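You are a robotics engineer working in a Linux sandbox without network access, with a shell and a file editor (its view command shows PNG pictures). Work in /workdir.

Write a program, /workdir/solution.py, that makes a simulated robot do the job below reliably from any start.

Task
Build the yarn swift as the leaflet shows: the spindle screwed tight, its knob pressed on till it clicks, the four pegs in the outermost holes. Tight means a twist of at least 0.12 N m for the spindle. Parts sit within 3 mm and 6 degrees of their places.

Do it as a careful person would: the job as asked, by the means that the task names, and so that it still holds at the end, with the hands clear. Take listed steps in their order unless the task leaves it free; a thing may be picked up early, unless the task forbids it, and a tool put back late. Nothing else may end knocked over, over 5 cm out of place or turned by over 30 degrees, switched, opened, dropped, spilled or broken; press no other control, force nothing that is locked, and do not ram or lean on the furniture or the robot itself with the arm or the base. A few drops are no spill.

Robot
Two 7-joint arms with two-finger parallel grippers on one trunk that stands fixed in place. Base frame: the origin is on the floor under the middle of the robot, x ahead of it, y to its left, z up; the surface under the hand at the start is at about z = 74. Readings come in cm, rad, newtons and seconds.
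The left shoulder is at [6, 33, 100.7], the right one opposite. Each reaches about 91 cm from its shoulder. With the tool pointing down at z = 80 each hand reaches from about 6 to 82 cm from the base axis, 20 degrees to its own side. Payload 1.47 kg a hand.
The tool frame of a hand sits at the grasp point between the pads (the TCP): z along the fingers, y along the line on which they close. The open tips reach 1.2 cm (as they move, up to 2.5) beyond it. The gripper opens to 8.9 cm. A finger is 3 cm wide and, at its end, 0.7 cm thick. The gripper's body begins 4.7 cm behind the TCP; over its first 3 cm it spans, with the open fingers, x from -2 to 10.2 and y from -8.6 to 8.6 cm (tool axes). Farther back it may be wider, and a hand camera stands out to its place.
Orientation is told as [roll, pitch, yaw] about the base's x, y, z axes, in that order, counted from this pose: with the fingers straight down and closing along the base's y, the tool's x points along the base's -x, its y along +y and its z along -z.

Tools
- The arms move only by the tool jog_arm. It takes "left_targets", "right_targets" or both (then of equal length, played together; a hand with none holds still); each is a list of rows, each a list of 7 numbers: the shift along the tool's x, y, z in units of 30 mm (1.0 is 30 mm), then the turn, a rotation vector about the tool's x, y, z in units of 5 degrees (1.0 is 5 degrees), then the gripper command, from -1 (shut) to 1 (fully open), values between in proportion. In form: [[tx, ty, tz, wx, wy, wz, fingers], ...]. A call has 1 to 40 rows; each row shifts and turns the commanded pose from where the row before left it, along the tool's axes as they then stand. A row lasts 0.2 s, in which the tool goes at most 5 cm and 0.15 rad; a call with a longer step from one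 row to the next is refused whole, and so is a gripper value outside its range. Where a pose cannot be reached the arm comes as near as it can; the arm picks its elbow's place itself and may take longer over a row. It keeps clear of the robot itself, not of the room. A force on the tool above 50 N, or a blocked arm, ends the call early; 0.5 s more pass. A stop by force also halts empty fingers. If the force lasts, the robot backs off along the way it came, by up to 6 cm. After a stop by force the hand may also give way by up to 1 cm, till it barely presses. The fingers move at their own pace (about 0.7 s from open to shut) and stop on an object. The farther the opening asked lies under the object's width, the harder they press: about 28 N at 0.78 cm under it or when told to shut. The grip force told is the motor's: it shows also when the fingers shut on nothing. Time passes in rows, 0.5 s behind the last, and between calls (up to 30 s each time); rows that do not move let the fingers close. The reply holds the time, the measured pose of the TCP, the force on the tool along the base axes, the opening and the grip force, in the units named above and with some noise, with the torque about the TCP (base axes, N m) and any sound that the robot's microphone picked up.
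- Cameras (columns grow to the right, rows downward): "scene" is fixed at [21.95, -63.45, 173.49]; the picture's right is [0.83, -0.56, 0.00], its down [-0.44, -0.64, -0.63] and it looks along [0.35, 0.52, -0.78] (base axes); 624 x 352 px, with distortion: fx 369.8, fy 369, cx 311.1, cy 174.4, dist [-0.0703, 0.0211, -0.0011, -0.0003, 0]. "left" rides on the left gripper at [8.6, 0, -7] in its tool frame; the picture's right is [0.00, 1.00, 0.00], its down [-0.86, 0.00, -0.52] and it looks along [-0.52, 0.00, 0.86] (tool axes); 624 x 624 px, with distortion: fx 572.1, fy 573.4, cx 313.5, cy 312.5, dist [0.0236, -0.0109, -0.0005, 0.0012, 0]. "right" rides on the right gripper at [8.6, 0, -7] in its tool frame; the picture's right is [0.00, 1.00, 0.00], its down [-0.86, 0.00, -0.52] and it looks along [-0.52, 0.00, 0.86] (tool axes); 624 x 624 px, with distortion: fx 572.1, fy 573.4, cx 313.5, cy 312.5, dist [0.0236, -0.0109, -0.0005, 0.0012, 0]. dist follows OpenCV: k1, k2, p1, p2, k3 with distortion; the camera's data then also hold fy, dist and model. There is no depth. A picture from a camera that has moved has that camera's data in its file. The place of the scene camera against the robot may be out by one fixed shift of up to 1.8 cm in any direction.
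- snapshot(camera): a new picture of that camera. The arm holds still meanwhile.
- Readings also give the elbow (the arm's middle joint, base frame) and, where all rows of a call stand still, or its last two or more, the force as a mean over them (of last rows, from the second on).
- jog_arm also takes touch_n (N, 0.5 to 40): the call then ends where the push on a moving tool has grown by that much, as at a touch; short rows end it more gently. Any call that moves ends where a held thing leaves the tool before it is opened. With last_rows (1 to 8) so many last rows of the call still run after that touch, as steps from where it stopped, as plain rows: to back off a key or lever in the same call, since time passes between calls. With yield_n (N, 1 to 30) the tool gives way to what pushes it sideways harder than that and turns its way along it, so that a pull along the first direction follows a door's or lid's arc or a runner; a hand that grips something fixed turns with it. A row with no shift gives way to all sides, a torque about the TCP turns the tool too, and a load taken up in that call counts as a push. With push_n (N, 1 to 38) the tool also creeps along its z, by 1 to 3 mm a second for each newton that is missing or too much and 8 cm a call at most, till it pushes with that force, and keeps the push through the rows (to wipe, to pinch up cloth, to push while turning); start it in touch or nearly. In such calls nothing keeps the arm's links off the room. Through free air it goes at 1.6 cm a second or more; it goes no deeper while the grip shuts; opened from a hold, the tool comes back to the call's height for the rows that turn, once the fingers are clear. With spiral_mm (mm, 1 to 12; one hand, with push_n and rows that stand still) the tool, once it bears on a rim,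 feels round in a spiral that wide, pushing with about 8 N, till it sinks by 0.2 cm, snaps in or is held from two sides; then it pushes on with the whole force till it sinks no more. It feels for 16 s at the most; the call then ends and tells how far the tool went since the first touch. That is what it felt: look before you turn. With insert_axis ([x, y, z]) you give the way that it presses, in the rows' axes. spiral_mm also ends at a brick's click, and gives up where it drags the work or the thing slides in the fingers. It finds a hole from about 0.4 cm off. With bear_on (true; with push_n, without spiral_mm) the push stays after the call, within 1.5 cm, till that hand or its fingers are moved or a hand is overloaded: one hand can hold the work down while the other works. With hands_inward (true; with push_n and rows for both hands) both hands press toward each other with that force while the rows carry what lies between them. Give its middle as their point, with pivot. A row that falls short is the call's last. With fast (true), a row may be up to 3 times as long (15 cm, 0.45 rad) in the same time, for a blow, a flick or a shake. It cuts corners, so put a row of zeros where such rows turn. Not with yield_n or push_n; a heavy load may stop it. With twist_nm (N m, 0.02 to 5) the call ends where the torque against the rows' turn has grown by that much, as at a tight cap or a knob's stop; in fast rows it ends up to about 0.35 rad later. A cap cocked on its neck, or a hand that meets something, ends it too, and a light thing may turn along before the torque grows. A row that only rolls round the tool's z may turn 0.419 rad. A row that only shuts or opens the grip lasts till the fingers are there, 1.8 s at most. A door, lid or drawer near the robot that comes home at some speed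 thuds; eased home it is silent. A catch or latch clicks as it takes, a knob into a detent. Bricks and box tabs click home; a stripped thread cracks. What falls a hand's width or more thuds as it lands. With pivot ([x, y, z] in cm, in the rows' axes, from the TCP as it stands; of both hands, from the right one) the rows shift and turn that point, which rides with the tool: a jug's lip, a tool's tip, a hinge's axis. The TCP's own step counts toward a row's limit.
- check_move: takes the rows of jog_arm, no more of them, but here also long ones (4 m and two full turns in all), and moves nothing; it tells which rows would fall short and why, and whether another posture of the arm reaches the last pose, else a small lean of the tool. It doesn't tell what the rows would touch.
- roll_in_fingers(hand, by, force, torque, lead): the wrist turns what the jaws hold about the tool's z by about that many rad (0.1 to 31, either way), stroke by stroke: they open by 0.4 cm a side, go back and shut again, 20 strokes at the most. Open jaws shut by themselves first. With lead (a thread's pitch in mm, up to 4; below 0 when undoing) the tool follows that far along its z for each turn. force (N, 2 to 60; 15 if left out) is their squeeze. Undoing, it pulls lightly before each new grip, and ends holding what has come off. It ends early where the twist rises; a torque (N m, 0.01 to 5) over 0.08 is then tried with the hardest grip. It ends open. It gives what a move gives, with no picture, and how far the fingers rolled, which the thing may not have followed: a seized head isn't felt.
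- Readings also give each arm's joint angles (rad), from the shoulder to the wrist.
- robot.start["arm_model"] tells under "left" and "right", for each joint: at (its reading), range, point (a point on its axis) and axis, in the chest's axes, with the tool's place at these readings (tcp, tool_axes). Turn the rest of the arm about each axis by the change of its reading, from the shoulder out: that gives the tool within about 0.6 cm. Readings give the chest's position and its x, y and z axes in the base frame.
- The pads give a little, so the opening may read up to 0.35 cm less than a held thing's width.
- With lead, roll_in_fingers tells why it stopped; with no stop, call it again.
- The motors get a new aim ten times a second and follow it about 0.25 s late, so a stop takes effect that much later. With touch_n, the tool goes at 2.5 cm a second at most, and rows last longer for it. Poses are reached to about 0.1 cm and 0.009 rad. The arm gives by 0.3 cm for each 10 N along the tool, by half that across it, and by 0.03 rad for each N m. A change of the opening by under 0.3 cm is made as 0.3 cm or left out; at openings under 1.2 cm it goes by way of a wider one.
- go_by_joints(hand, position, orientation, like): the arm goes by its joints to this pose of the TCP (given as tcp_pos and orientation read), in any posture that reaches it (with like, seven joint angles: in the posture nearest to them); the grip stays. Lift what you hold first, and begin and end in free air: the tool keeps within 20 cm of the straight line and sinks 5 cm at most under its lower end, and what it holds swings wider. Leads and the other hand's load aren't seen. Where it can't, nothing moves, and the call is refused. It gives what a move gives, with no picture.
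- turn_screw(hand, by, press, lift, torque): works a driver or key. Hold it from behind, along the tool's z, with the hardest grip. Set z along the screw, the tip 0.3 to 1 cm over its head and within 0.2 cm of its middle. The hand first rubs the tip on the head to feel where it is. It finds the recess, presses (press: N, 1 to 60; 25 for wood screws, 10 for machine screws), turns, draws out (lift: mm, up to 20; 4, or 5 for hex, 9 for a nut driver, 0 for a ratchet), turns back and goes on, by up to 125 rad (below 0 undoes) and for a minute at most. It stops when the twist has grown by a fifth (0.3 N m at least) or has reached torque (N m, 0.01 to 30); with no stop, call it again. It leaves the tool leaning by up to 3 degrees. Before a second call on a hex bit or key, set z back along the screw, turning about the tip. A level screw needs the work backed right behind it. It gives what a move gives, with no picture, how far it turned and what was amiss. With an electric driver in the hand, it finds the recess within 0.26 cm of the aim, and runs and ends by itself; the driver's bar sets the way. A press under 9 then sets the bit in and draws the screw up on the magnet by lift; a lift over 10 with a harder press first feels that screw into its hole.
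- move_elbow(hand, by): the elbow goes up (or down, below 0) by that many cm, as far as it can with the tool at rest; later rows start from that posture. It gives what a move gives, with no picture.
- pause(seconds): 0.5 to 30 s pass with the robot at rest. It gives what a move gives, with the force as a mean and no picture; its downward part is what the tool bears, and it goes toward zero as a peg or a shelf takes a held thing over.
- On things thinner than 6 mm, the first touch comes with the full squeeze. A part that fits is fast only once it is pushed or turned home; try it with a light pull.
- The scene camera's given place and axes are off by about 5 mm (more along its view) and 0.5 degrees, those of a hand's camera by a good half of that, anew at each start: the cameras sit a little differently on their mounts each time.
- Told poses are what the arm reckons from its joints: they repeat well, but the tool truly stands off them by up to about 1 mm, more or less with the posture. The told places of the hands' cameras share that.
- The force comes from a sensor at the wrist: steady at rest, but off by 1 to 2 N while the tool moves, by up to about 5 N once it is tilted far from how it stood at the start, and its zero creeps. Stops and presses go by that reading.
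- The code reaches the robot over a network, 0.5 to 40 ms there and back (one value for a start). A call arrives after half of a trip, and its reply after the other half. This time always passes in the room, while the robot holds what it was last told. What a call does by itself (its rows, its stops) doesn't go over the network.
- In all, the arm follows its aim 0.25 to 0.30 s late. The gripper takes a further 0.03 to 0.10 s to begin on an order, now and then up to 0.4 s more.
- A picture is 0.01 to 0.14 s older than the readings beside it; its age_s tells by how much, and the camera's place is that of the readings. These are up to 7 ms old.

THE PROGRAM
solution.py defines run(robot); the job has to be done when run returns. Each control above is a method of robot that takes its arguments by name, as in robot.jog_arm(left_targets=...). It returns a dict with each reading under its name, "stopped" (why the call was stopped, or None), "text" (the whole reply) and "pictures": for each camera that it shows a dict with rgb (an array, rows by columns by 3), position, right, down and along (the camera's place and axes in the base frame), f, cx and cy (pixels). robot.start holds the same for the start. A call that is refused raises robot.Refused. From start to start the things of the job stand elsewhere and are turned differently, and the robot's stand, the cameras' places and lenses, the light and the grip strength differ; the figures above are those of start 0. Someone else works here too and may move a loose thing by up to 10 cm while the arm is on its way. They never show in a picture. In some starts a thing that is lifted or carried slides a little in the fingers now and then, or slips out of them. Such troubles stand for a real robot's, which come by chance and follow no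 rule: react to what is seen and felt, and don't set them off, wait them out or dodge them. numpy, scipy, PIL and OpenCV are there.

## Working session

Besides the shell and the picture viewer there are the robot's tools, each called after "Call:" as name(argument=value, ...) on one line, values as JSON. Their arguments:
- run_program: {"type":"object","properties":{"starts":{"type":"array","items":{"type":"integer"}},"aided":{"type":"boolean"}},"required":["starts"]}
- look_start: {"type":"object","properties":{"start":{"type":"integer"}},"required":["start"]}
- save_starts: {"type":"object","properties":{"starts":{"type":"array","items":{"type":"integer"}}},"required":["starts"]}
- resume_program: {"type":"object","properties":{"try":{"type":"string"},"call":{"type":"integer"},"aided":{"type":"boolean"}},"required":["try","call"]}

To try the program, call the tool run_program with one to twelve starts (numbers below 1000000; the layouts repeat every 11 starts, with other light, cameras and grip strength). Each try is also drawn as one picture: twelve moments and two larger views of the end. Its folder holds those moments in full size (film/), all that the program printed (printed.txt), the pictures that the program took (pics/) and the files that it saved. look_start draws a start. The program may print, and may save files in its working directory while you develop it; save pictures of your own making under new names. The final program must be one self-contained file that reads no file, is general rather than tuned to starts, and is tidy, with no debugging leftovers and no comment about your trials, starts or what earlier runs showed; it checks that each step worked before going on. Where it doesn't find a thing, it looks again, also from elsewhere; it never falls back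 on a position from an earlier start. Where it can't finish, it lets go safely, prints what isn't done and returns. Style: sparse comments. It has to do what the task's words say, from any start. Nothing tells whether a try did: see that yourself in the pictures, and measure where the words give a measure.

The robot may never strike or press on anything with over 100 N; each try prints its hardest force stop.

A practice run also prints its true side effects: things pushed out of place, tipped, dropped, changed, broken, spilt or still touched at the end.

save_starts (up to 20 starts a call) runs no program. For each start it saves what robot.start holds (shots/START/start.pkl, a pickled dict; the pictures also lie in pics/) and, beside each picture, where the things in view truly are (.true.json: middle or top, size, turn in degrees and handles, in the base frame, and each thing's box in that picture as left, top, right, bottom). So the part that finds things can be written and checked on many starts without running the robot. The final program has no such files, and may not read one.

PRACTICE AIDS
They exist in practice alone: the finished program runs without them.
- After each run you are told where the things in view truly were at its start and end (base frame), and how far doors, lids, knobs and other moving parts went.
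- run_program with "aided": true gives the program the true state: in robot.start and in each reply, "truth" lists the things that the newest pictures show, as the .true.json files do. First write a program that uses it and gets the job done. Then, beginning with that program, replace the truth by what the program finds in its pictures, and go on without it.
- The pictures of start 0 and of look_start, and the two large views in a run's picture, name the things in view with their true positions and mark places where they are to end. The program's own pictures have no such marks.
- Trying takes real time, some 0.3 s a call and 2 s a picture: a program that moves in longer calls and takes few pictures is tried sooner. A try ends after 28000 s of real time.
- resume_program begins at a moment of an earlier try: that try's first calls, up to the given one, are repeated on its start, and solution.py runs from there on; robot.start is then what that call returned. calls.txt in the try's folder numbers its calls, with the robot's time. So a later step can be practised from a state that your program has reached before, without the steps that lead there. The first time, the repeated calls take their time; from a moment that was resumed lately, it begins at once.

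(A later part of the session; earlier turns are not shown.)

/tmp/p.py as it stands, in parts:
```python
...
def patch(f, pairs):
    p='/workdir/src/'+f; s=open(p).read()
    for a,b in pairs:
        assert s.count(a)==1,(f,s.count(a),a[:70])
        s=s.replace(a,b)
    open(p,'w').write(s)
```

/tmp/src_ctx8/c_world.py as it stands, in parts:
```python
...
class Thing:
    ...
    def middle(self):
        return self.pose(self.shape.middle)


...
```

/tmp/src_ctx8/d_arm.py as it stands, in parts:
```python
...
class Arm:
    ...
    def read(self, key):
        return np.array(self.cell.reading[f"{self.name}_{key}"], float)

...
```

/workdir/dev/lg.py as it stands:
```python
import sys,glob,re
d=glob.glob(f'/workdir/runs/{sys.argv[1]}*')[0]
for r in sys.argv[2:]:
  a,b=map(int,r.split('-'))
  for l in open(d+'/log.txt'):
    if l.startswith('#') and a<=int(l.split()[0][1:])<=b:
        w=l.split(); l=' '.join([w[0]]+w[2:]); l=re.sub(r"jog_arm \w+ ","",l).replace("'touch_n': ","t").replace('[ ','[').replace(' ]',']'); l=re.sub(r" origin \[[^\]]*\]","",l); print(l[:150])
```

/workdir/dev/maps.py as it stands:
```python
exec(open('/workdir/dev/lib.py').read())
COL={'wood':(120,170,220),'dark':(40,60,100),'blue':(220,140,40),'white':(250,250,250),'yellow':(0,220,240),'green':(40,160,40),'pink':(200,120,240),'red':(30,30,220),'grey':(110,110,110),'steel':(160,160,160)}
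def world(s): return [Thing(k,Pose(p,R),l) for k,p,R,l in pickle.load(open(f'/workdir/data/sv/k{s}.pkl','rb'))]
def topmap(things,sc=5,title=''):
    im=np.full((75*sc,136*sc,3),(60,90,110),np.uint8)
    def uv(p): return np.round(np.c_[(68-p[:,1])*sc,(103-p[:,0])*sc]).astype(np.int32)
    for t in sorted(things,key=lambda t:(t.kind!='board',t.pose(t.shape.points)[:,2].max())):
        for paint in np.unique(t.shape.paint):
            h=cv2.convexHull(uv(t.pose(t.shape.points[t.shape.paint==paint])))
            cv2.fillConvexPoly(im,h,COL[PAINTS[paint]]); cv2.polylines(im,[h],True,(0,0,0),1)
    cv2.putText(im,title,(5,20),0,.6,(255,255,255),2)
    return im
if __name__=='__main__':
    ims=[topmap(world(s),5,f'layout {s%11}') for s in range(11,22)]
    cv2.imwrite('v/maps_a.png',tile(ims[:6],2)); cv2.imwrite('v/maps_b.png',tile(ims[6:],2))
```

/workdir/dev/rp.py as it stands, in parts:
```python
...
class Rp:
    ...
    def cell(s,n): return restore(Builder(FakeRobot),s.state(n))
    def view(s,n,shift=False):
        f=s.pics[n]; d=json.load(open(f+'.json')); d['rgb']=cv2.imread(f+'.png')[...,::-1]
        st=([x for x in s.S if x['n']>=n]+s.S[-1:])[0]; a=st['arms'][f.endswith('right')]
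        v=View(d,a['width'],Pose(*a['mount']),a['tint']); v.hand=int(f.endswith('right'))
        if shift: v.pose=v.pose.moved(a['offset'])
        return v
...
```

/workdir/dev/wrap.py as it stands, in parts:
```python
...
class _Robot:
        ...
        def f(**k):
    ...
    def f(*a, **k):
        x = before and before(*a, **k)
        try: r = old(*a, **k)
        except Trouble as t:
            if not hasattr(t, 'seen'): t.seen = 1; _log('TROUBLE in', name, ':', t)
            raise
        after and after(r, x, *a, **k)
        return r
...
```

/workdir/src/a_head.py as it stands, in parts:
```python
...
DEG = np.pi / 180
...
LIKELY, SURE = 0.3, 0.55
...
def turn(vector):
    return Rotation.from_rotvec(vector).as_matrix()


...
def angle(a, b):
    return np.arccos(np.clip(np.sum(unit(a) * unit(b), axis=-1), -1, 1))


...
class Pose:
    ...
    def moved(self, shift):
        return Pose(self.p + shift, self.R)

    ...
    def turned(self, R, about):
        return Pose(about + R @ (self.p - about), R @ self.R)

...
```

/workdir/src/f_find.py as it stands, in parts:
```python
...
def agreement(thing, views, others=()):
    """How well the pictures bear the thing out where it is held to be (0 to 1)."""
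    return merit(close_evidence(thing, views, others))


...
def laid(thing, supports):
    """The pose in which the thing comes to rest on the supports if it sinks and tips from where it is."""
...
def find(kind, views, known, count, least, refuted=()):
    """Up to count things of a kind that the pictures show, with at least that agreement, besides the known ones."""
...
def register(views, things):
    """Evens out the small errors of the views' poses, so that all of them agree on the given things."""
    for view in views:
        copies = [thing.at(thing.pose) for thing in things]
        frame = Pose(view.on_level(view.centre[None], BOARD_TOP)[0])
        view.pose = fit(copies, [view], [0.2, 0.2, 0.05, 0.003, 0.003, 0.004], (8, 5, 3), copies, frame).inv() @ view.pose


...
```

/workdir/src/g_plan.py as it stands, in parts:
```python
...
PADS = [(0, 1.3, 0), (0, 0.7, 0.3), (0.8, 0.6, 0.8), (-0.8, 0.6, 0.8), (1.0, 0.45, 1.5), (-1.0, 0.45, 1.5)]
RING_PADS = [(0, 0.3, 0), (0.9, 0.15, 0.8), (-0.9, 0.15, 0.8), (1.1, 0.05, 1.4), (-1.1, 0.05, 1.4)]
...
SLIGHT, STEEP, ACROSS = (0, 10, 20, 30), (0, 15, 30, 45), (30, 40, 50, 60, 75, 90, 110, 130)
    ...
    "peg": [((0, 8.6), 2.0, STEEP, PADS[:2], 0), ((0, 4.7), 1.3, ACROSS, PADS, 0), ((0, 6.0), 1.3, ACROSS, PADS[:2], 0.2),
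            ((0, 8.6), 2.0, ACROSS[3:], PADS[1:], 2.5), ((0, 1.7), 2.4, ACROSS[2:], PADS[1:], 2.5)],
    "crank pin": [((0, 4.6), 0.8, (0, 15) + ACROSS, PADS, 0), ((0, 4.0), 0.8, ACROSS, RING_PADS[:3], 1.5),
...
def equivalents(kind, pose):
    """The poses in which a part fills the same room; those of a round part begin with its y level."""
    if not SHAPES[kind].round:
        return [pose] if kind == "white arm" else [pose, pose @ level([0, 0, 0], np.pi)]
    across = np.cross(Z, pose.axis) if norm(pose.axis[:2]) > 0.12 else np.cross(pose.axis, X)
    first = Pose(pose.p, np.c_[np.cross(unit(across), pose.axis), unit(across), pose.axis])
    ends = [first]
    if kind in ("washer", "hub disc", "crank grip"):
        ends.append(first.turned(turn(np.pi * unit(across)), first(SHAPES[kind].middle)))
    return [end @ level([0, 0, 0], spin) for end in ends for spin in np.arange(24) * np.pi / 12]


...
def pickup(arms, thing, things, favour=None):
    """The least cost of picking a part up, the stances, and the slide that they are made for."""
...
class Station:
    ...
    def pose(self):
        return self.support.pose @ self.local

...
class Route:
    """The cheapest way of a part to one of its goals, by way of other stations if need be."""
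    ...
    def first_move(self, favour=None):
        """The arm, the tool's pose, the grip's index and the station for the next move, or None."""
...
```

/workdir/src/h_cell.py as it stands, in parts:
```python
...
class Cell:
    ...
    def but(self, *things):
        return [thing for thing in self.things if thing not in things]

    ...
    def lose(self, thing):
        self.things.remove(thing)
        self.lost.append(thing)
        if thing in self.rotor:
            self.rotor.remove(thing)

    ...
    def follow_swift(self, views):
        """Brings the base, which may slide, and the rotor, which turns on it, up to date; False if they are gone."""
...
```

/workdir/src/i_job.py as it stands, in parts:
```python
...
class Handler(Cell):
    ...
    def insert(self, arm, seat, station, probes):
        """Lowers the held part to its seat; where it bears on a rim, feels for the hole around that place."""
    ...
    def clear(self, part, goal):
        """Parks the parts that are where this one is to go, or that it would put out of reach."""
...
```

```bash
cd /workdir; cat dev/t42.py dev/t41.py dev/x4.py dev/build.py dev/sum.py; cat dev/wrap.py; cat dev/rp.py; cat dev/t34.py
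```

```text
exec(open('/workdir/dev/rp.py').read())
def play(c,t,tag):
    print('==',tag)
    for hop in range(5):
        t0=time.time(); r=Route(c.arms,t,[c.places[t]],c.things); m=r.first_move()
        if m: print('  plan %.1f'%r.cost,m[0].name,round(angle(m[1].axis,-Z)/DEG),m[3].support.kind,m[3].pose.axis.round(1),round(time.time()-t0),'s'); return
        away=t.middle-c.foot.pose.p; by=wrap(np.arctan2(away[1],away[0])-c.rotor[0].pose.yaw-np.pi/4,np.pi/2) if c.rotor else 0
        if norm(away)<24 and abs(by)>.15: move(c.rotor,Pose().turned(turn(Z*by),c.foot.pose.p)); print('  swivel',round(by/DEG)); continue
        N=sorted(nudges(c.arms,t,c.things),key=lambda x:x[0])
        print('  at',t.middle.round(1),len(N),[(round(float(n[0]),1),n[1].name,n[2].p.round(1).tolist(),round(angle(n[2].axis,-Z)/DEG),n[3].round(1).tolist()) for n in N[:2]],round(time.time()-t0),'s',flush=True)
        if not N: return
        t.pose=t.pose.moved(N[0][3]); t.pose=laid(t,c.but(t))
if sys.argv[1]=='0':
    c=Rp('runs/029_start37').cell(560); play(c,c.parts[11],'37')
    c=Rp('runs/029_start44').cell(638); t=c.parts[11]; c.arms[0].held=c.arms[1].held=None; t.entry=0; R=turn(Z*-52*DEG)@turn(Y*np.pi/2); t.pose=Pose(np.array([69.54,-14.74,75.95])-R@t.shape.middle,R); play(c,t,'44')
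    for p in (28.2,2.9),(24,0),(24,15),(25,33),(25,-50):
        c=Rp('runs/029_start36').cell(284); t=c.knob; t.pose=t.pose.moved([p[0]-t.middle[0],p[1]-t.middle[1],0]); c.places[t]=Station(c.spindle, Pose([0, 0, 6.85]), 0.85); play(c,t,f'36 {p}')
else:
    for n,dy in (700,0),(700,12),(473,0):
        c=Rp('runs/029_start46').cell(n); t=[t for t in c.free if t.kind=='peg'][0]; t.pose=t.pose.moved(dy*Y); play(c,t,f'46 {n} {dy}')
exec(open('/workdir/dev/rp.py').read())
E=pickle.load(open('/tmp/knobs.pkl','rb')); ims=[]; RR={}
if os.path.exists('/tmp/exp.py'): exec(open('/tmp/exp.py').read())
for i,e in enumerate(E):
    R=RR.setdefault(e['d'],None) or Rp(e['d']); RR[e['d']]=R
    vs=[R.view(n) for n in e['ns']]
    for v,p in zip(vs,e['poses']): v.pose=Pose(*p)
    known=[Thing(k,Pose(p,r)) for k,p,r in e['known']]; k=Thing('knob',Pose(*e['knob']))
    DBG=[]
    st=[x for x in R.S if x['n']<e['n']-4][-1]['parts'][10][3]
    if st and st[0]!='board' and e['tilt']>0: k.station=Station(min([o for o in known if o.kind==st[0]],key=lambda o:norm(o.pose.p-st[1])),Pose(st[2],st[3])); DBG.append('cradle')
    pose=knob_facing(k,vs,known); tilt=angle(pose.axis,Z)/DEG
    if e['tilt']>0 or tilt>0: print(i,e['d'][-2:],'true',int(e['tilt']),'now',int(tilt),'BAD' if abs(tilt-e['tilt'])>20 else '',(k.at(pose).middle-e['true']).round(2),*DBG)
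    if os.environ.get('PIC') and (e['tilt']>0 or i%3==0):
      for v in vs:
        centre=k.pose(KNOB_CENTRE); frame=Pose(centre,swing(Z,centre-v.pose.p)); col=sample(v.image,v.pixels(frame(grid(X,Y,2.25,.03)))).reshape(151,151,3)
        im=np.uint8(np.clip(col[...,::-1]*1.3,0,255)); cv2.drawContours(im,cv2.findContours(knob_mask(col),cv2.RETR_LIST,cv2.CHAIN_APPROX_NONE)[0],-1,(0,0,255),1); cv2.putText(im,f"{i}:{e['tilt']:.0f}",(2,12),0,.45,(0,255,255),1); ims.append(im)
if ims: cv2.imwrite('/tmp/a.png',tile(ims,12))


# practice only: lets two parts go in mid air near the swift, to try the recovery
_rng = np.random.default_rng(int(time.time() * 1e3) % 2 ** 31)
_due = {'peg': int(_rng.integers(0, 4)), str(_rng.choice(['crank pin', 'crank pin', 'crank grip', 'hub disc', 'knob'])): 0}
_leave = Builder.leave
def _sab(c, arm, station):
    k = arm.held.kind
    if k in _due and station.support in c.base + c.rotor and station.entry:
        _due[k] -= 1
        if _due[k] < 0:
            del _due[k]
            seat = c.aim(arm, station)
            for _ in range(30):
                goal = arm.pose.moved(_rng.uniform(2.5, 7) * heading(_rng.uniform(0, 6.3)) + _rng.uniform(0, 2) * Z)
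                if arm.room(line(arm.pose, goal), c.but(arm.held)).min() > 0.3 and arm.reaches(*stack([goal]))[0]: break
            arm.run(line(arm.pose, goal), still=2)
            t, arm.held = arm.held, None; _log('DROP', k, t.middle)
            arm.fingers(arm.span + 1.5); c.lose(t)
            raise Trouble('dropped on purpose')
    return _leave(c, arm, station)
Builder.leave = _sab
import glob,sys,pickle,base64
args=sys.argv[1:]
s=''.join(open(f).read() for f in sorted(glob.glob('/workdir/src/*.py')))
for f in args:
    if ':' in f:
        run,n=f.split(':'); n=int(n); d=glob.glob(f'/workdir/runs/{run}*')[0]
        st=[x for x in pickle.load(open(d+'/states.pkl','rb')) if x['n']<=n][-1]; print('state',st['n'],st['tag'])
        s+=open('/workdir/dev/restore.py').read()+open('/workdir/dev/model1.py').read()+f'''
import base64
_ST=pickle.loads(base64.b64decode({base64.b64encode(pickle.dumps(st))!r}))
def resumed(robot):
    _S['n']={n}; _S['pics']=50
    robot.start=dict(robot.pause(seconds=0.5),arm_model=MODEL)
    return restore(Builder(robot),_ST)
'''
    else: s+=open(f'/workdir/dev/{f}.py').read()
compile(s,'solution.py','exec'); open('/workdir/solution.py','w').write(s); print(len(s.splitlines()),'lines')
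import sys,glob,re
for a in sys.argv[1:]:
  for d in sorted(glob.glob(f'/workdir/runs/{a}*')):
    print('==',d.split('/')[-1]); steps=[""]; probes=0; out=[]; last=''
    for l in open(d+'/log.txt'):
        w=l.split(); l=l.rstrip()
        if len(w)<3 or not l.startswith('#'): out.append(l[:150]); continue
        if w[2]=='BRING': kind=l.split('BRING ')[1].split(' [')[0]; steps.append(f"{kind.replace(' ','_')}{w[0]}")
        elif w[2]=='plan' and l.endswith('via') and not steps[-1].endswith('v'): steps[-1]+='v'
        elif w[2]=='insert': probes=0
        elif w[2]=='jog_arm' and "'touch_n': 3}" in l: probes+=1
        elif w[2]=='jog_arm' and "'push_n': 4" in l: steps[-1]+='s'
        elif w[2]=='jog_arm' and "'push_n': 7" in l: steps[-1]+='t' if 'torque' not in l else 'T'
        elif w[2]=='inserted': steps[-1]+=f'/{probes}' if probes>1 else ''
        elif w[2]=='hold':
            m=re.findall(r'\[([^\]]*)\]',l); 
            if max(abs(float(x)) for x in m[0].split())>.15 or max(abs(float(x)) for x in m[2].split())>3: out.append(l[:150])
        elif w[2] in('TROUBLE','LOSE','NOT','REFUGE','EXAMINED','SWIVEL','trued','END','Traceback') or w[2]=='FOUND' and int(w[0][1:])>39 or w[2]=='TEXT' and 'snap' not in l:
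            k=' '.join(w[2:])
            if w[2]=='TEXT': k='TEXT '+l[l.find('heard') if 'heard' in l else l.find('short')-60:][:110]
            if k!=last: out.append(w[0]+' '+(w[1]+' ' if w[2]=='END' else '')+k[:130])
            last=k
        elif w[2]=='TEXT': steps[-1]+='!'
    print(' '.join(steps)); print('\n'.join(out[:45]))


# ================= dev wrapper =================
import pickle, time, traceback
np.set_printoptions(precision=2, suppress=True, linewidth=200)
_Q = open('q.txt', 'w'); _T = open('text.txt', 'w'); _L = open('log.txt', 'w'); _REC = []; _S = dict(n=0, truth={}, t0=time.time(), pics=0)
NAMES={'cross foot':'cross foot','glide washer':'washer','blue swift arm':'blue arm','white swift arm':'white arm','hub disc':'hub disc','skein peg':'peg','crank pin':'crank pin','crank grip':'crank grip','spindle':'spindle','spindle knob':'knob','swift foot':'foot'}
def _log(*a): print(f"#{_S['n']} {time.time()-_S['t0']:.0f}s", *a, file=_L, flush=True)
def _tr(thing):
    c = [t for t in _S.get('last') or [] if NAMES.get(t['name']) == thing.kind]
    if not c: return ''
    t = min(c, key=lambda t: norm(t['centre'] - thing.middle))
    return f" |err {thing.middle - t['centre']} tilt {angle(thing.pose.axis, Z)/DEG:.1f}/{t['tilt']}" + ('' if thing.shape.round else f" dyaw {wrap(thing.pose.yaw/DEG - t['yaw'], 180):.1f}")
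class _Robot:
    def __init__(s, r): s.r, s.start, s.Refused = r, r.start, r.Refused
    def __getattr__(s, name):
        def f(**k):
            r = getattr(s.r, name)(**k); _S['n'] += 1
            if name == 'snapshot':
                _S['last'] = r.get('truth'); _S['pics'] += 1
                for t in r.get('truth') or []:
                    key = t['name']; old = _S['truth'].setdefault(key, [])
                    if not any(norm(np.array(t['centre']) - c) < 1.0 for c in old): old.append(np.array(t['centre'])); _S['pics'] > 18 and _log('   truth', key, t['centre'], 'tilt', t['tilt'])
            else:
                h = k.get('hand') or ('left' if 'left_targets' in k else 'right')
                opts = {a: b for a, b in k.items() if a.endswith('_n') or a.endswith('_nm')}
                snd = {a: b for a, b in r.items() if 'sound' in a.lower() and b}
                if (r['stopped'] or opts or snd) and not (set(opts) == {'touch_n'} and opts['touch_n'] > 3 and not r['stopped']) or _S.get('verbose'):
                    _log('    ', name, h, len(k.get(h + '_targets', [])), opts, (r['stopped'] or '').replace('stopped in ', '').replace('(left hand)', '').replace('(right hand)', '').replace('the force on the tool changed by as much as was asked', 'TOUCH')[:50].split('; the comm')[0], 'p', np.array(r[h + '_tcp_pos']), 'F', np.array(r[h + '_contact_force']), 'T', np.round(r[h + '_torque'], 3).tolist(), 'w', r[h + '_width'], snd or '')
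                print(_S['n'], h, *r[h + '_joint angles'], *r[h + '_tcp_pos'], *r[h + '_orientation'], *r[h + '_elbow'], file=_Q, flush=True)
                extra = [l for l in r['text'].split('\n') if not l.startswith(('left_', 'right_', 'chest', 'clock', 'left joints', 'right joints', 'stopped in row', 'the left tool went', 'the right tool went'))]
                if extra: print(_S['n'], *extra, file=_T, flush=True)
                for word in ('heard', 'short'):
                    if word in r['text']: _log('    TEXT', r['text'][max(0, r['text'].index(word) - 60):r['text'].index(word) + 140].replace('\n', ' '))
            return r
        return f
def _wrap(cls, name, before=None, after=None):
    old = getattr(cls, name)
    def f(*a, **k):
        x = before and before(*a, **k)
        try: r = old(*a, **k)
        except Trouble as t:
            if not hasattr(t, 'seen'): t.seen = 1; _log('TROUBLE in', name, ':', t)
            raise
        after and after(r, x, *a, **k)
        return r
    setattr(cls, name, f)
def _state(c):
    ix = lambda t: c.parts.index(t)
    return dict(n=_S['n'], fixed=[(t.kind, t.pose.p, t.pose.R) for t in c.things if not t.loose], parts=[(t.pose.p, t.pose.R, t.entry, t.station and (t.station.support.kind, t.station.support.pose.p, t.station.local.p, t.station.local.R, t.station.entry)) for t in c.parts], lost=[ix(t) for t in c.lost], base=[ix(t) for t in c.base], facing=c.facing, places={ix(t): (ix(s.support), s.local.p) for t, s in c.places.items()}, rotor=[ix(t) for t in c.rotor], reading={k: v for k, v in c.reading.items() if k.startswith(('left_', 'right_'))},
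        arms=[dict(mount=(a.mount.p, a.mount.R), tint=a.tint, offset=a.offset, opening=a.opening, span=a.span, width=a.width, held=a.held and ix(a.held), hold=a.hold and (a.hold.p, a.hold.R)) for a in c.arms])
def _rec(c, tag): _REC.append(dict(_state(c), tag=tag)); pickle.dump(_REC, open('states.pkl', 'wb'))
def _lean(t): return f"lean{angle(t.axis,-Z)/DEG:.0f}{'u' if t.R[2,0]>0 else 'd'} yaw{np.arctan2(-t.R[1,0],-t.R[0,0])/DEG:.0f}"
def _after_inspect(views, x, c, arm, poses, opening=None, focus=None):
    _rec(c, 'inspect')
    _log('  inspect', arm.name, len(poses), 'offset', arm.offset, (f"{focus.kind} q{agreement(focus, views, c.things):.2f} at {focus.middle}" + _tr(focus)) if focus else 'foot' + _tr(c.foot), 'LOST ' + str([t.kind for t in c.lost]) if c.lost else '')
def _before_hold(c, arm, view): return arm.hold, view.open
def _after_hold(r, x, c, arm, view):
    m = arm.held.shape.middle; d = turn_of(arm.hold.R @ x[0].R.T) / DEG; v = view.shaded(); v.open = x[1]; t = arm.held.at(view.tool @ arm.hold)
    _log('  hold', arm.held.kind, 'mid', arm.hold(m) - x[0](m), 'origin', arm.hold.p - x[0].p, 'rot', d.round(1), f'q{agreement(t, [v]):.2f}', _tr(t))
_wrap(Cell, 'inspect', None, _after_inspect)
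_wrap(Cell, 'check_hold', _before_hold, _after_hold)
_wrap(Cell, 'correct', lambda c, arm, *a: arm.offset, lambda r, x, c, arm, v, t, re, w=None: w is not None and _log('  aim shift', arm.offset - x))
_wrap(Cell, 'lose', lambda c, t: _log('  LOSE', t.kind, t.middle))
_wrap(Cell, 'seek', lambda c, v, l: list(c.lost), lambda r, x, c, v, l: [_log('  FOUND', t.kind, t.middle, f'tilt {angle(t.pose.axis, Z)/DEG:.0f} q{agreement(t, v, c.things):.2f}') for t in x if t not in c.lost])
_wrap(Cell, 'survey', None, lambda r, x, c: _rec(c, 'survey'))
_wrap(Route, 'first_move', None, lambda r, x, ro, f=None: f and _log('  plan', ro.thing.kind, r and f"{ro.cost:.1f} {r[0].name} w{ro.grips.widths[r[2]]} c{ro.grips.costs[r[2]]:.1f} {_lean(r[1])} -> {r[3].support.kind} {'goal' if r[3] in ro.goals else 'via'}" + (f' slide {ro.slide}' if norm(ro.slide) else '')))
_wrap(Builder, 'bring', lambda c, t, g: (_log('BRING', t.kind, t.middle, len(g)), _rec(c, 'bring ' + t.kind)))
_wrap(Builder, 'take', None, lambda r, x, c, ro, f: r and _log('  taken w', r[0].read('width'), 'grip', r[0].read('grasp_force')))
_wrap(Builder, 'leave', lambda c, a, s: None)
_wrap(Builder, 'insert', lambda c, arm, seat, e, p: _log('  insert', _lean(seat), 'told seat', seat.p - arm.offset), lambda r, x, c, arm, seat, e, p: _log('  inserted' if r else '  NOT IN', 'off', arm.pose.p - seat.p))
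_wrap(Builder, 'tighten', lambda c: (_log('TIGHTEN'), _rec(c, 'tighten')))
_wrap(Builder, 'press', lambda c, *a: (_log('PRESS'), _rec(c, 'press')))
_wrap(Builder, 'true_up', lambda c: (_log('TRUE UP'), _rec(c, 'true up')), lambda r, x, c: _log('  trued', r, 'foot', c.foot.pose.p, f'{c.foot.pose.yaw/DEG:.1f} facing {c.facing/DEG:.1f} rotor {c.rotor[0].pose.yaw/DEG:.1f}', [t.kind for t in c.missing]))
_wrap(Cell, 'overview', None, lambda r, x, c, a: _rec(c, 'overview'))
_wrap(Builder, 'swivel', lambda c, g, b, by: _log('SWIVEL', b.kind, by / DEG))
_wrap(Builder, 'grip', None)
_wrap(Builder, 'unblock', lambda c, ro: _log('UNBLOCK', ro.thing.kind, ro.thing.middle))
_wrap(Builder, 'nudge', lambda c, t: (_log('NUDGE', t.kind, t.middle), _rec(c, 'nudge')), lambda r, x, c, t: _log('  nudged', r, [(_lean(a), a.p, b) for a, b in c.nudged[-1:]]))
_wrap(Builder, 'refuge', None, lambda r, x, c, a: _log('  REFUGE', r.support.kind, r.pose.p))
_wrap(Cell, 'examine', None, lambda r, x, c, k: (_rec(c, 'examine'), _log('  EXAMINED', k.middle, _tr(k))))
_wrap(Arm, 'glide', None)
_wrap(Builder, 'recover', lambda c: time.time() - _S['t0'] > 5400 and 1 / 0)
_run = run
def run(robot):
    try: _run(_Robot(robot))
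    except Exception: print(traceback.format_exc()[-1200:]); _log(traceback.format_exc())
    _log('END', 'pics', _S['pics'], 'cpu', round(time.process_time())); print('calls', _S['n'], 'real', round(time.time() - _S['t0']), 'cpu', round(time.process_time()))
import json
exec(open('/workdir/dev/lib.py').read()); exec(open('/workdir/dev/model1.py').read()); exec(open('/workdir/dev/restore.py').read())
class FakeRobot:
    start={'chest position':[0,0,100.71],'chest axes':np.eye(3).tolist(),'arm_model':MODEL}
    for h in('left','right'): start.update({h+'_tcp_pos':[50,0,100],h+'_orientation':[0,0,0],h+'_width':8.9})
class Rp:
    def __init__(s,run):
        s.dir=glob.glob(f'/workdir/runs/{run:03d}_*')[0] if isinstance(run,int) else run; s.S=pickle.load(open(s.dir+'/states.pkl','rb'))
        F=sorted((int(os.path.basename(f).split('_')[0]),f[:-5]) for f in glob.glob(s.dir+'/pics/*.json') if 'scene' not in f and 'true' not in f)
        F=[f for k,f in F if k]; N=[int(l.split()[0]) for l in open(s.dir+'/calls.txt') if 'snapshot' in l]
        s.pics=dict(zip(N[::-1],F[::-1])); len(N)!=len(F) and print('pics',len(N),len(F))
    def state(s,n): return [x for x in s.S if x['n']<=n][-1]
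    def cell(s,n): return restore(Builder(FakeRobot),s.state(n))
    def view(s,n,shift=False):
        f=s.pics[n]; d=json.load(open(f+'.json')); d['rgb']=cv2.imread(f+'.png')[...,::-1]
        st=([x for x in s.S if x['n']>=n]+s.S[-1:])[0]; a=st['arms'][f.endswith('right')]
        v=View(d,a['width'],Pose(*a['mount']),a['tint']); v.hand=int(f.endswith('right'))
        if shift: v.pose=v.pose.moved(a['offset'])
        return v
def drawm(v,things,s=1,box=None):
    w=copy.copy(v); w.image=v.image*np.where(v.open[...,None]>0,1,np.float32([.75,.75,1]))+np.where(v.open[...,None]>0,0,np.float32([0,0,25]))
    return draw(w,things,s,box)
# Monte Carlo: can dropped parts be picked up?
exec(open('/workdir/dev/rp.py').read())
def gen(seed):
    rng=np.random.default_rng(seed); out=[]
    for run in ('028_start26','028_start30','028_start32','028_start35','028_start28'):
        R=Rp('runs/'+run)
        for st in R.S:
            if not st['tag'].startswith('bring') or st['lost']: continue
            kind=st['tag'][6:]
            if kind not in RESTS: continue
            for k in range(2 if kind=='peg' else 3):
                c=restore(Builder(FakeRobot),st); cand=[t for t in c.free if t.kind==kind]
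                if not cand: continue
                t=cand[rng.integers(len(cand))]; others=c.but(t); a,b=t.middle,c.places[t].pose.p
                for _ in range(200):
                    xy=(a+(b-a)*rng.random())[:2]+rng.normal(0,6,2)
                    tilt={'knob':rng.choice([0,0,80,130]),'washer':0,'hub disc':0}.get(kind,RESTS[kind][1])
                    Rr=turn(Z*rng.random()*6.28)@turn(Y*tilt*DEG)
                    def at(xy):
                        pts=t.shape.points@Rr.T; p=np.r_[xy,0]-Rr@t.shape.middle*[1,1,0]
                        p[2]=(ground(pts+p,c.things[0])-pts[:,2]).max(); return Pose(p,Rr)
                    def ok(xy):
                        P=at(xy)(t.shape.points[::7]); return on_table(P,0).all() and min(o.shape.distance(o.pose.local(P)).min() for o in others[1:])>0.02
                    if not ok(xy): continue
                    if rng.random()<.7:
                        d=Rr[:2,1]*rng.choice([-1,1])
                        for s in range(int(rng.random()*120)):
                            if not ok(xy+.1*d): break
                            xy=xy+.1*d
                    t.pose=at(xy); t.pose=laid(t,others); t.entry=0; t.station=None
                    out.append((run,st,c.parts.index(t),t.pose.p,t.pose.R)); break
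    return out
f='/tmp/mc.pkl'
if not os.path.exists(f): pickle.dump(gen(1),open(f,'wb')); sys.exit()
C=pickle.load(open(f,'rb')); part=int(sys.argv[1]); sel=[int(x) for x in sys.argv[2:]] or range(len(C)); t0=time.time(); n=0; bad=[]; SW=[]; H=[]; V=os.environ.get('V')
for i in list(sel)[part::2]:
    run,st,k,p,Rr=C[i]; c=restore(Builder(FakeRobot),st); t=c.parts[k]; t.pose=Pose(p,Rr); t.entry=0; t.station=None; n+=1
    for hop in range(4):
        cost=pickup(c.arms,t,c.things)[0]
        if np.isfinite(cost) or np.isfinite(pickup(c.arms,t,c.but(*[o for o in c.free if o is not t]))[0]): break
        away=t.middle-c.foot.pose.p; by=wrap(np.arctan2(away[1],away[0])-c.rotor[0].pose.yaw-np.pi/4,np.pi/2) if c.rotor else 0
        if norm(away)<24 and abs(by)>.15:
            move(c.rotor,Pose().turned(turn(Z*by),c.foot.pose.p)); SW.append(i)
            if np.isfinite(pickup(c.arms,t,c.things)[0]): break
        t1=time.time(); N=sorted(nudges(c.arms,t,c.things),key=lambda x:x[0])
        P=t.pose(t.shape.points[::5]); near=sorted((round(float(o.shape.distance(o.pose.local(P)).min()),1),o.kind) for o in c.but(t)[1:])[:2]
        if V or not N or hop==3: print(i,hop,t.kind,(t.middle-[0,c.foot.pose.p[1],0]).round(1),'y0',round(c.foot.pose.p[1]),'ax',t.pose.axis.round(1),near,len(N),N and (round(float(N[0][0]),1),N[0][3].round(1),round(angle(N[0][2].axis,-Z)/DEG)),round(time.time()-t1),flush=True)
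        if not N or hop==3: bad.append(i); break
        t.pose=t.pose.moved(N[0][3]); t.pose=laid(t,c.but(t))
    H.append(hop)
print(n,'cases',len(bad),'bad',*bad,'swivels',len(SW),'hops',np.bincount(H),'time',round(time.time()-t0))
```

```bash
cd /workdir; export OMP_NUM_THREADS=1; python3 - <<'E'
import sys; sys.path.insert(0,'/tmp'); from p import patch
patch('g_plan.py',[("""            ((0, 8.6), 2.0, ACROSS[3:], PADS[1:], 2.5), ((0, 1.7), 2.4, ACROSS[2:], PADS[1:], 2.5)],""",
"""            ((0, 8.6), 2.0, ACROSS[3:], PADS[1:], 2.5), ((0, 1.7), 2.4, ACROSS[2:], PADS[1:], 2.5),
            ((0, 4.7), 1.3, ACROSS[4:], RING_PADS[:1], 3)],""")])
E
(timeout 560 python3 dev/t42.py 1 > /tmp/o1.txt 2>&1 &) ; timeout 560 python3 dev/t41.py 2>&1 | tail -30; sleep 100; cat /tmp/o1.txt
```

```text
4 25 true 122 now 127  [0.04 0.03 0.04]
5 25 true 78 now 75  [-0.12 -0.04  0.05] cradle
6 25 true 143 now 143  [-0.01 -0.13 -0.01]
7 25 true 83 now 83  [-0.07 -0.1  -0.04] cradle
9 33 true 143 now 135  [-0.29  0.06  0.02]
10 33 true 79 now 75  [-0.11 -0.13  0.01] cradle
22 36 true 122 now 127  [-0.12  0.04  0.04]
26 39 true 101 now 111  [-0.13  0.02  0.01]
27 39 true 81 now 75  [-0.08  0.07  0.09] cradle
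38 44 true 143 now 135  [-0.15 -0.08  0.02]
39 44 true 89 now 79  [-0.09 -0.07  0.11] cradle
40 44 true 165 now 167  [-0.14 -0.05  0.05]
41 44 true 82 now 75  [-0.13  0.03  0.04] cradle
== 46 700 0
  at [ 83.3 -13.2  75.1] 12 [(10.9, 'right', [82.6, -11.6, 78.4], 40, [-0.0, -17.5, 0.0]), (12.4, 'right', [82.6, -9.5, 78.8], 40, [-0.0, -17.5, 0.0])] 4 s
  at [ 83.3 -30.7  75.1] 24 [(9.8, 'right', [83.5, -25.1, 77.1], 40, [-0.0, -3.0, 0.0]), (10.2, 'right', [82.5, -36.5, 77.1], 40, [0.0, 3.0, 0.0])] 9 s
  at [ 83.3 -33.7  75.1] 24 [(9.8, 'right', [83.5, -28.1, 77.1], 40, [-0.0, -3.0, 0.0]), (9.8, 'right', [83.5, -39.6, 77.1], 40, [0.0, 3.0, 0.0])] 8 s
  at [ 83.3 -36.7  75.1] 24 [(9.8, 'right', [83.5, -31.1, 77.1], 40, [-0.0, -3.0, 0.0]), (9.8, 'right', [83.5, -42.6, 77.1], 40, [0.0, 3.0, 0.0])] 8 s
  at [ 83.3 -39.7  75.1] 24 [(9.8, 'right', [82.5, -33.6, 77.1], 40, [-0.0, -3.0, 0.0]), (9.8, 'right', [82.6, -45.4, 77.1], 40, [0.0, 3.0, 0.0])] 8 s
== 46 700 12
  swivel 35
  at [83.3 -1.2 75.1] 7 [(14.0, 'right', [82.6, 0.2, 78.5], 40, [0.0, 3.0, 0.0]), (15.1, 'right', [82.9, 1.2, 79.0], 40, [-0.7, 1.3, 0.0])] 4 s
  swivel 9
  at [83.3  1.8 75.5] 9 [(14.5, 'left', [82.8, 2.4, 78.8], 40, [-0.8, -1.3, 0.0]), (14.6, 'left', [82.8, 1.6, 78.8], 40, [-0.7, 1.3, 0.0])] 5 s
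  at [82.6  0.5 75.8] 24 [(12.5, 'right', [82.6, -1.6, 78.9], 40, [0.0, 3.0, 0.0]), (12.8, 'left', [82.5, 1.6, 79.1], 40, [-0.0, -3.0, 0.0])] 6 s
== 46 473 0
  at [ 82.2 -12.7  75.7] 7 [(1.4, 'right', [82.6, -14.5, 78.8], 40, [-0.0, -13.0, 0.0]), (2.9, 'right', [81.6, -12.5, 79.0], 40, [-0.0, -13.0, 0.0])] 3 s
  plan 12.6 right 18 board [-0.7  0.7 -0. ] 8 s
```

```bash
cd /workdir; export OMP_NUM_THREADS=1; cat > /tmp/e1.py <<'E'
exec(open('/workdir/dev/rp.py').read())
c=Rp('runs/029_start46').cell(700); t=[t for t in c.free if t.kind=='peg'][0]
print(t.pose.axis, c.things[0].pose.p, [(o.kind,o.pose.p.round(1)) for o in c.things if o.kind=='leaflet'])
p0=t.pose
for yaw in 0,15,30,60,90:
  out=[]
  for dx in 0,.7,1.5,2.2,3,4.5,6,8:
    t.pose=p0.moved([dx,-20,0]).turned(turn(Z*yaw*DEG),p0(t.shape.middle)+[dx,-20,0]); t.pose=laid(t,c.but(t))
    out.append(round(float(pickup(c.arms,t,c.things)[0]),1))
  print(yaw,out)
E
python3 /tmp/e1.py
```

```text
[ 0.05 -1.   -0.03] [64.97 -2.82 74.  ] [('leaflet', array([83.8, -2. , 74. ]))]
0 [inf, inf, inf, inf, inf, inf, inf, inf]
15 [5.3, 3.2, 3.3, 5.9, inf, inf, inf, inf]
30 [4.3, 1.9, 2.7, 2.9, 3.1, 3.6, 6.7, inf]
60 [1.1, 1.2, 1.0, 1.5, 1.6, 2.0, 3.0, 5.3]
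90 [0.9, 0.7, 0.7, 1.3, 1.4, 1.6, 2.0, 4.2]
```

```bash
cd /workdir; export OMP_NUM_THREADS=1; python3 - <<'E'
import sys; sys.path.insert(0,'/tmp'); from p import patch
patch('g_plan.py',[("np.arange(24) * np.pi / 12]","np.arange(36) * np.pi / 18]")])
E
time python3 /tmp/e1.py; python3 - <<'E'
import sys; sys.path.insert(0,'/tmp'); from p import patch
patch('g_plan.py',[(""",
            ((0, 4.7), 1.3, ACROSS[4:], RING_PADS[:1], 3)],""","],")])
E
time python3 /tmp/e1.py
```

```text
[ 0.05 -1.   -0.03] [64.97 -2.82 74.  ] [('leaflet', array([83.8, -2. , 74. ]))]
0 [inf, 3.4, 3.3, 3.6, inf, inf, inf, inf]
15 [5.9, 3.2, 3.0, 3.2, 3.5, inf, inf, inf]
30 [4.1, 2.0, 2.8, 3.0, 3.2, 6.7, inf, inf]
60 [1.1, 1.2, 1.0, 1.5, 1.6, 2.0, 3.0, 4.7]
90 [0.9, 0.7, 0.7, 1.3, 1.4, 1.6, 2.0, 4.2]
[ 0.05 -1.   -0.03] [64.97 -2.82 74.  ] [('leaflet', array([83.8, -2. , 74. ]))]
0 [inf, 3.4, 3.3, 3.6, inf, inf, inf, inf]
15 [5.9, 3.2, 3.0, 3.2, 3.5, inf, inf, inf]
30 [4.1, 2.0, 2.8, 3.0, 3.2, 6.7, inf, inf]
60 [1.1, 1.2, 1.0, 1.5, 1.6, 2.0, 3.0, 4.7]
90 [0.9, 0.7, 0.7, 1.3, 1.4, 1.6, 2.0, 4.2]
real	0m4.758s
user	0m4.704s
sys	0m0.052s

real	0m4.552s
user	0m4.466s
sys	0m0.084s
```

```bash
cd /workdir; export OMP_NUM_THREADS=1; (timeout 560 python3 dev/t42.py 1 > /tmp/o1.txt 2>&1 &) ; time timeout 560 python3 dev/t10.py 11 12 13 14 15 16 17 18 19 20 21 2>&1 | cut -c1-260 | tail -40; cat /tmp/o1.txt
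```

```text
spindle    t104  [8.2 l w3.0 c0.6 lean6u>lean7u board t103] [4.1 r w1.4 c1.5 lean53u>lean50d] 5s
knob       t146  [8.9 r w2.7 c0.5 lean11d>lean55u blue arm t80] [4.6 l w2.7 c0.5 lean20d>lean36u board t25] [0.2 r w2.7 c0.0 lean0d>lean0d] 6s
--- layout 1 y0 -3
spindle    t104  [9.1 l w3.0 c0.9 lean17u>lean13u board t103] [4.3 l w1.4 c1.5 lean63u>lean40d] 5s
peg        t 89  [5.3 r w1.3 c0.8 lean29d>lean60u long rack t0] [0.2 r w2.0 c0.0 lean15u>lean15u] 10s
--- layout 2 y0 -3
spindle    t104  [9.3 l w1.4 c0.8 lean6u>lean7u board t103] [3.9 r w1.4 c1.5 lean53u>lean50d] 5s
peg        t 92  [9.6 r w1.3 c0.8 lean38u>lean38u board t92] [3.1 l w1.3 c0.8 lean62u>lean30d] 10s
--- layout 3 y0 7
   park spindle gap -1.0 [2.04 2.04]  [3.2 l w3.0 c0.9 lean17u>lean13u] 4s
spindle    t103  [4.0 l w1.4 c1.5 lean53u>lean50d] 1s
knob       t124  [7.7 r w2.7 c0.0 lean19d>lean25u blue arm t80] [4.6 l w2.7 c0.5 lean20d>lean35u board t25] [0.0 l w2.7 c0.0 lean0d>lean0u] 6s
peg        t  1  [4.7 l w2.0 c0.0 lean46u>lean45u short rack t0] [0.2 l w2.0 c0.0 lean15u>lean15u] 8s
peg        t 92  [2.8 r w1.3 c0.8 lean62u>lean30d] 1s
--- layout 4 y0 2
   park spindle gap -1.8 [1.6 1.6]  [3.1 l w3.0 c0.9 lean28u>lean28u] 4s
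spindle    t103  [4.8 l w1.4 c1.5 lean53u>lean50d] 1s
--- layout 5 y0 12
   park washer gap 0.2 [0.75 1.52]  [0.8 l w4.1 c0.0 lean0u>lean0u] 5s
spindle    t103  [8.3 l w3.0 c0.6 lean7u>lean7u board t103] [3.8 l w1.4 c1.5 lean53u>lean50d] 5s
peg        t 92  [6.8 r w1.3 c0.8 lean20d>lean75u long rack t0] [0.5 r w2.0 c0.0 lean15u>lean15u] 9s
--- layout 6 y0 -3
   park peg gap -1.8 [0.34 0.34]  [0.5 r w2.0 c0.0 lean15u>lean15u] 5s
spindle    t103  [3.2 r w1.4 c0.8 lean53u>lean50d] 1s
peg        t 87  [5.9 r w1.3 c1.5 lean27d>lean60u long rack t0] [0.2 r w2.0 c0.0 lean15u>lean15u] 9s
--- layout 7 y0 12
spindle    t104  [4.2 l w1.4 c1.5 lean54u>lean50d] 1s
--- layout 8 y0 12
spindle    t104  [8.4 l w1.4 c0.8 lean6u>lean7u board t103] [3.8 r w1.4 c1.5 lean53u>lean50d] 4s
knob       t  0  [2.0 r w2.7 c0.5 lean15u>lean15u] 0s
peg        t 74  [4.4 l w1.3 c0.3 lean24u>lean50d short rack t0] [0.2 l w2.0 c0.0 lean15u>lean15u] 9s
--- layout 9 y0 -3
spindle    t104  [3.7 l w1.4 c1.5 lean54u>lean50d] 1s
   park peg gap -0.4 [0.34 0.34]  [0.6 l w2.0 c0.0 lean15u>lean15u] 6s
hub disc   t 29  [3.5 r w3.4 c1.4 lean33u>lean60u] 0s
--- layout 10 y0 7
spindle    t104  [6.9 l w3.0 c2.1 lean29d>lean75u] 5s
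washer     t  0  [2.1 r w4.1 c0.8 lean20u>lean20u] 0s
   park peg gap 0.1 [0.08 0.08]  [0.2 r w2.0 c0.0 lean15u>lean15u] 6s
knob       t  0  [4.8 r w2.7 c0.5 lean60u>lean60u] 0s
== 46 700 0
  at [ 83.3 -13.2  75.1] 12 [(10.9, 'right', [82.6, -11.6, 78.4], 40, [-0.0, -17.5, 0.0]), (12.4, 'right', [82.6, -9.5, 78.8], 40, [-0.0, -17.5, 0.0])] 4 s
  at [ 83.3 -30.7  75.1] 24 [(0.1, 'right', [82.8, -29.9, 78.1], 20, [1.5, -2.6, 0.0]), (0.2, 'right', [82.2, -36.3, 77.1], 40, [1.5, 2.6, 0.0])] 8 s
  plan 8.6 right 26 long rack [-0.  0.  1.] 9 s
== 46 700 12
  swivel 35
  at [83.3 -1.2 75.1] 7 [(14.0, 'right', [82.6, 0.2, 78.5], 40, [0.0, 3.0, 0.0]), (15.1, 'right', [82.9, 1.2, 79.0], 40, [-0.7, 1.3, 0.0])] 3 s
  swivel 9
  at [83.3  1.8 75.5] 9 [(14.5, 'left', [82.8, 2.4, 78.8], 40, [-0.8, -1.3, 0.0]), (14.6, 'left', [82.8, 1.6, 78.8], 40, [-0.7, 1.3, 0.0])] 5 s
  at [82.6  0.5 75.8] 24 [(12.5, 'right', [82.6, -1.6, 78.9], 40, [0.0, 3.0, 0.0]), (12.8, 'left', [82.5, 1.6, 79.1], 40, [-0.0, -3.0, 0.0])] 5 s
== 46 473 0
  plan 13.2 right 21 board [-0.7  0.7 -0. ] 10 s
real	5m13.167s
user	5m5.627s
sys	0m7.286s
```

```bash
cd /workdir; export OMP_NUM_THREADS=1; python3 dev/lg.py 029_start39 415-470 | cut -c1-200 | head -50
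```

```text
#415 taken w 1.27 grip 28.0
#417 truth skein peg [78.1, 0.8, 90.5] tilt 0
#417 hold peg mid [0.02 0. 0.02] rot [-0. -0.3 -0.] q0.68 |err [-0.12 -0.07 -0.03] tilt 0.1/0
#419 truth skein peg [75.6, 8.6, 86.8] tilt 0
#419 hold peg mid [-0.01 0. -0.] rot [0. -0.1 0.] q0.65 |err [-0.06 -0.03 -0.02] tilt 0.5/0
#419 inspect right 2 offset [0.06 -0.03 0.02] foot |err [-0.06 -0.11 0.01] tilt 0.1/0 dyaw -0.4
#419 aim shift [-0.01 0. -0.02]
#420 DROP peg [76.3 6.04 88.52]
#421 LOSE peg [76.3 6.04 88.52]
#424 truth skein peg [77.5, 5.2, 79.0] tilt 36
```

```bash
cd /workdir; export OMP_NUM_THREADS=1; cat > /tmp/e2.py <<'E'
exec(open('/workdir/dev/rp.py').read())
R=Rp('runs/029_start39'); c=R.cell(419); print([t.kind for t in c.lost],[ (a.held and a.held.kind) for a in c.arms])
t=c.arms[1].held; c.arms[1].held=None; c.lose(t)
ns=[n for n in sorted(R.pics) if n>420]; print(ns[:14])
for k in 3,12:
    vs=[R.view(n) for n in ns[:k]]; register(vs,c.things); c.follow_swift(vs)
    for least in SURE,LIKELY:
        t0=time.time(); f=find('peg',vs,c.things,1,least)
        print(k,least,[(x.middle.round(2),round(angle(x.pose.axis,Z)/DEG),round(agreement(x,vs,c.things),2)) for x in f],round(time.time()-t0))
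if f:
    t.pose=f[0].pose; c.things.append(t); c.lost.clear(); t.entry=0;t.station=None
    r=Route(c.arms,t,[c.places[t]],c.things); m=r.first_move(); print(m and (r.cost,m[0].name,angle(m[1].axis,-Z)/DEG,m[3].support.kind))
E
timeout 560 python3 /tmp/e2.py
```

```text
[] [None, 'peg']
[424, 426, 429, 432, 434, 436, 438, 441, 443, 445, 447, 449, 452, 454]
3 0.55 [] 2
3 0.3 [(array([77.5 ,  5.15, 78.98]), 35, np.float64(0.93))] 3
12 0.55 [] 2
12 0.3 [(array([77.49,  5.19, 78.96]), 35, np.float64(0.93))] 4
None
```

```bash
cd /workdir; python3 dev/build.py wrap x4; rm -rf /tmp/src_ctx9; cp -r src /tmp/src_ctx9; df -h /workdir | tail -1
```

```text
2347 lines
/dev/vda        252G  5.2G   76G   7% /
```

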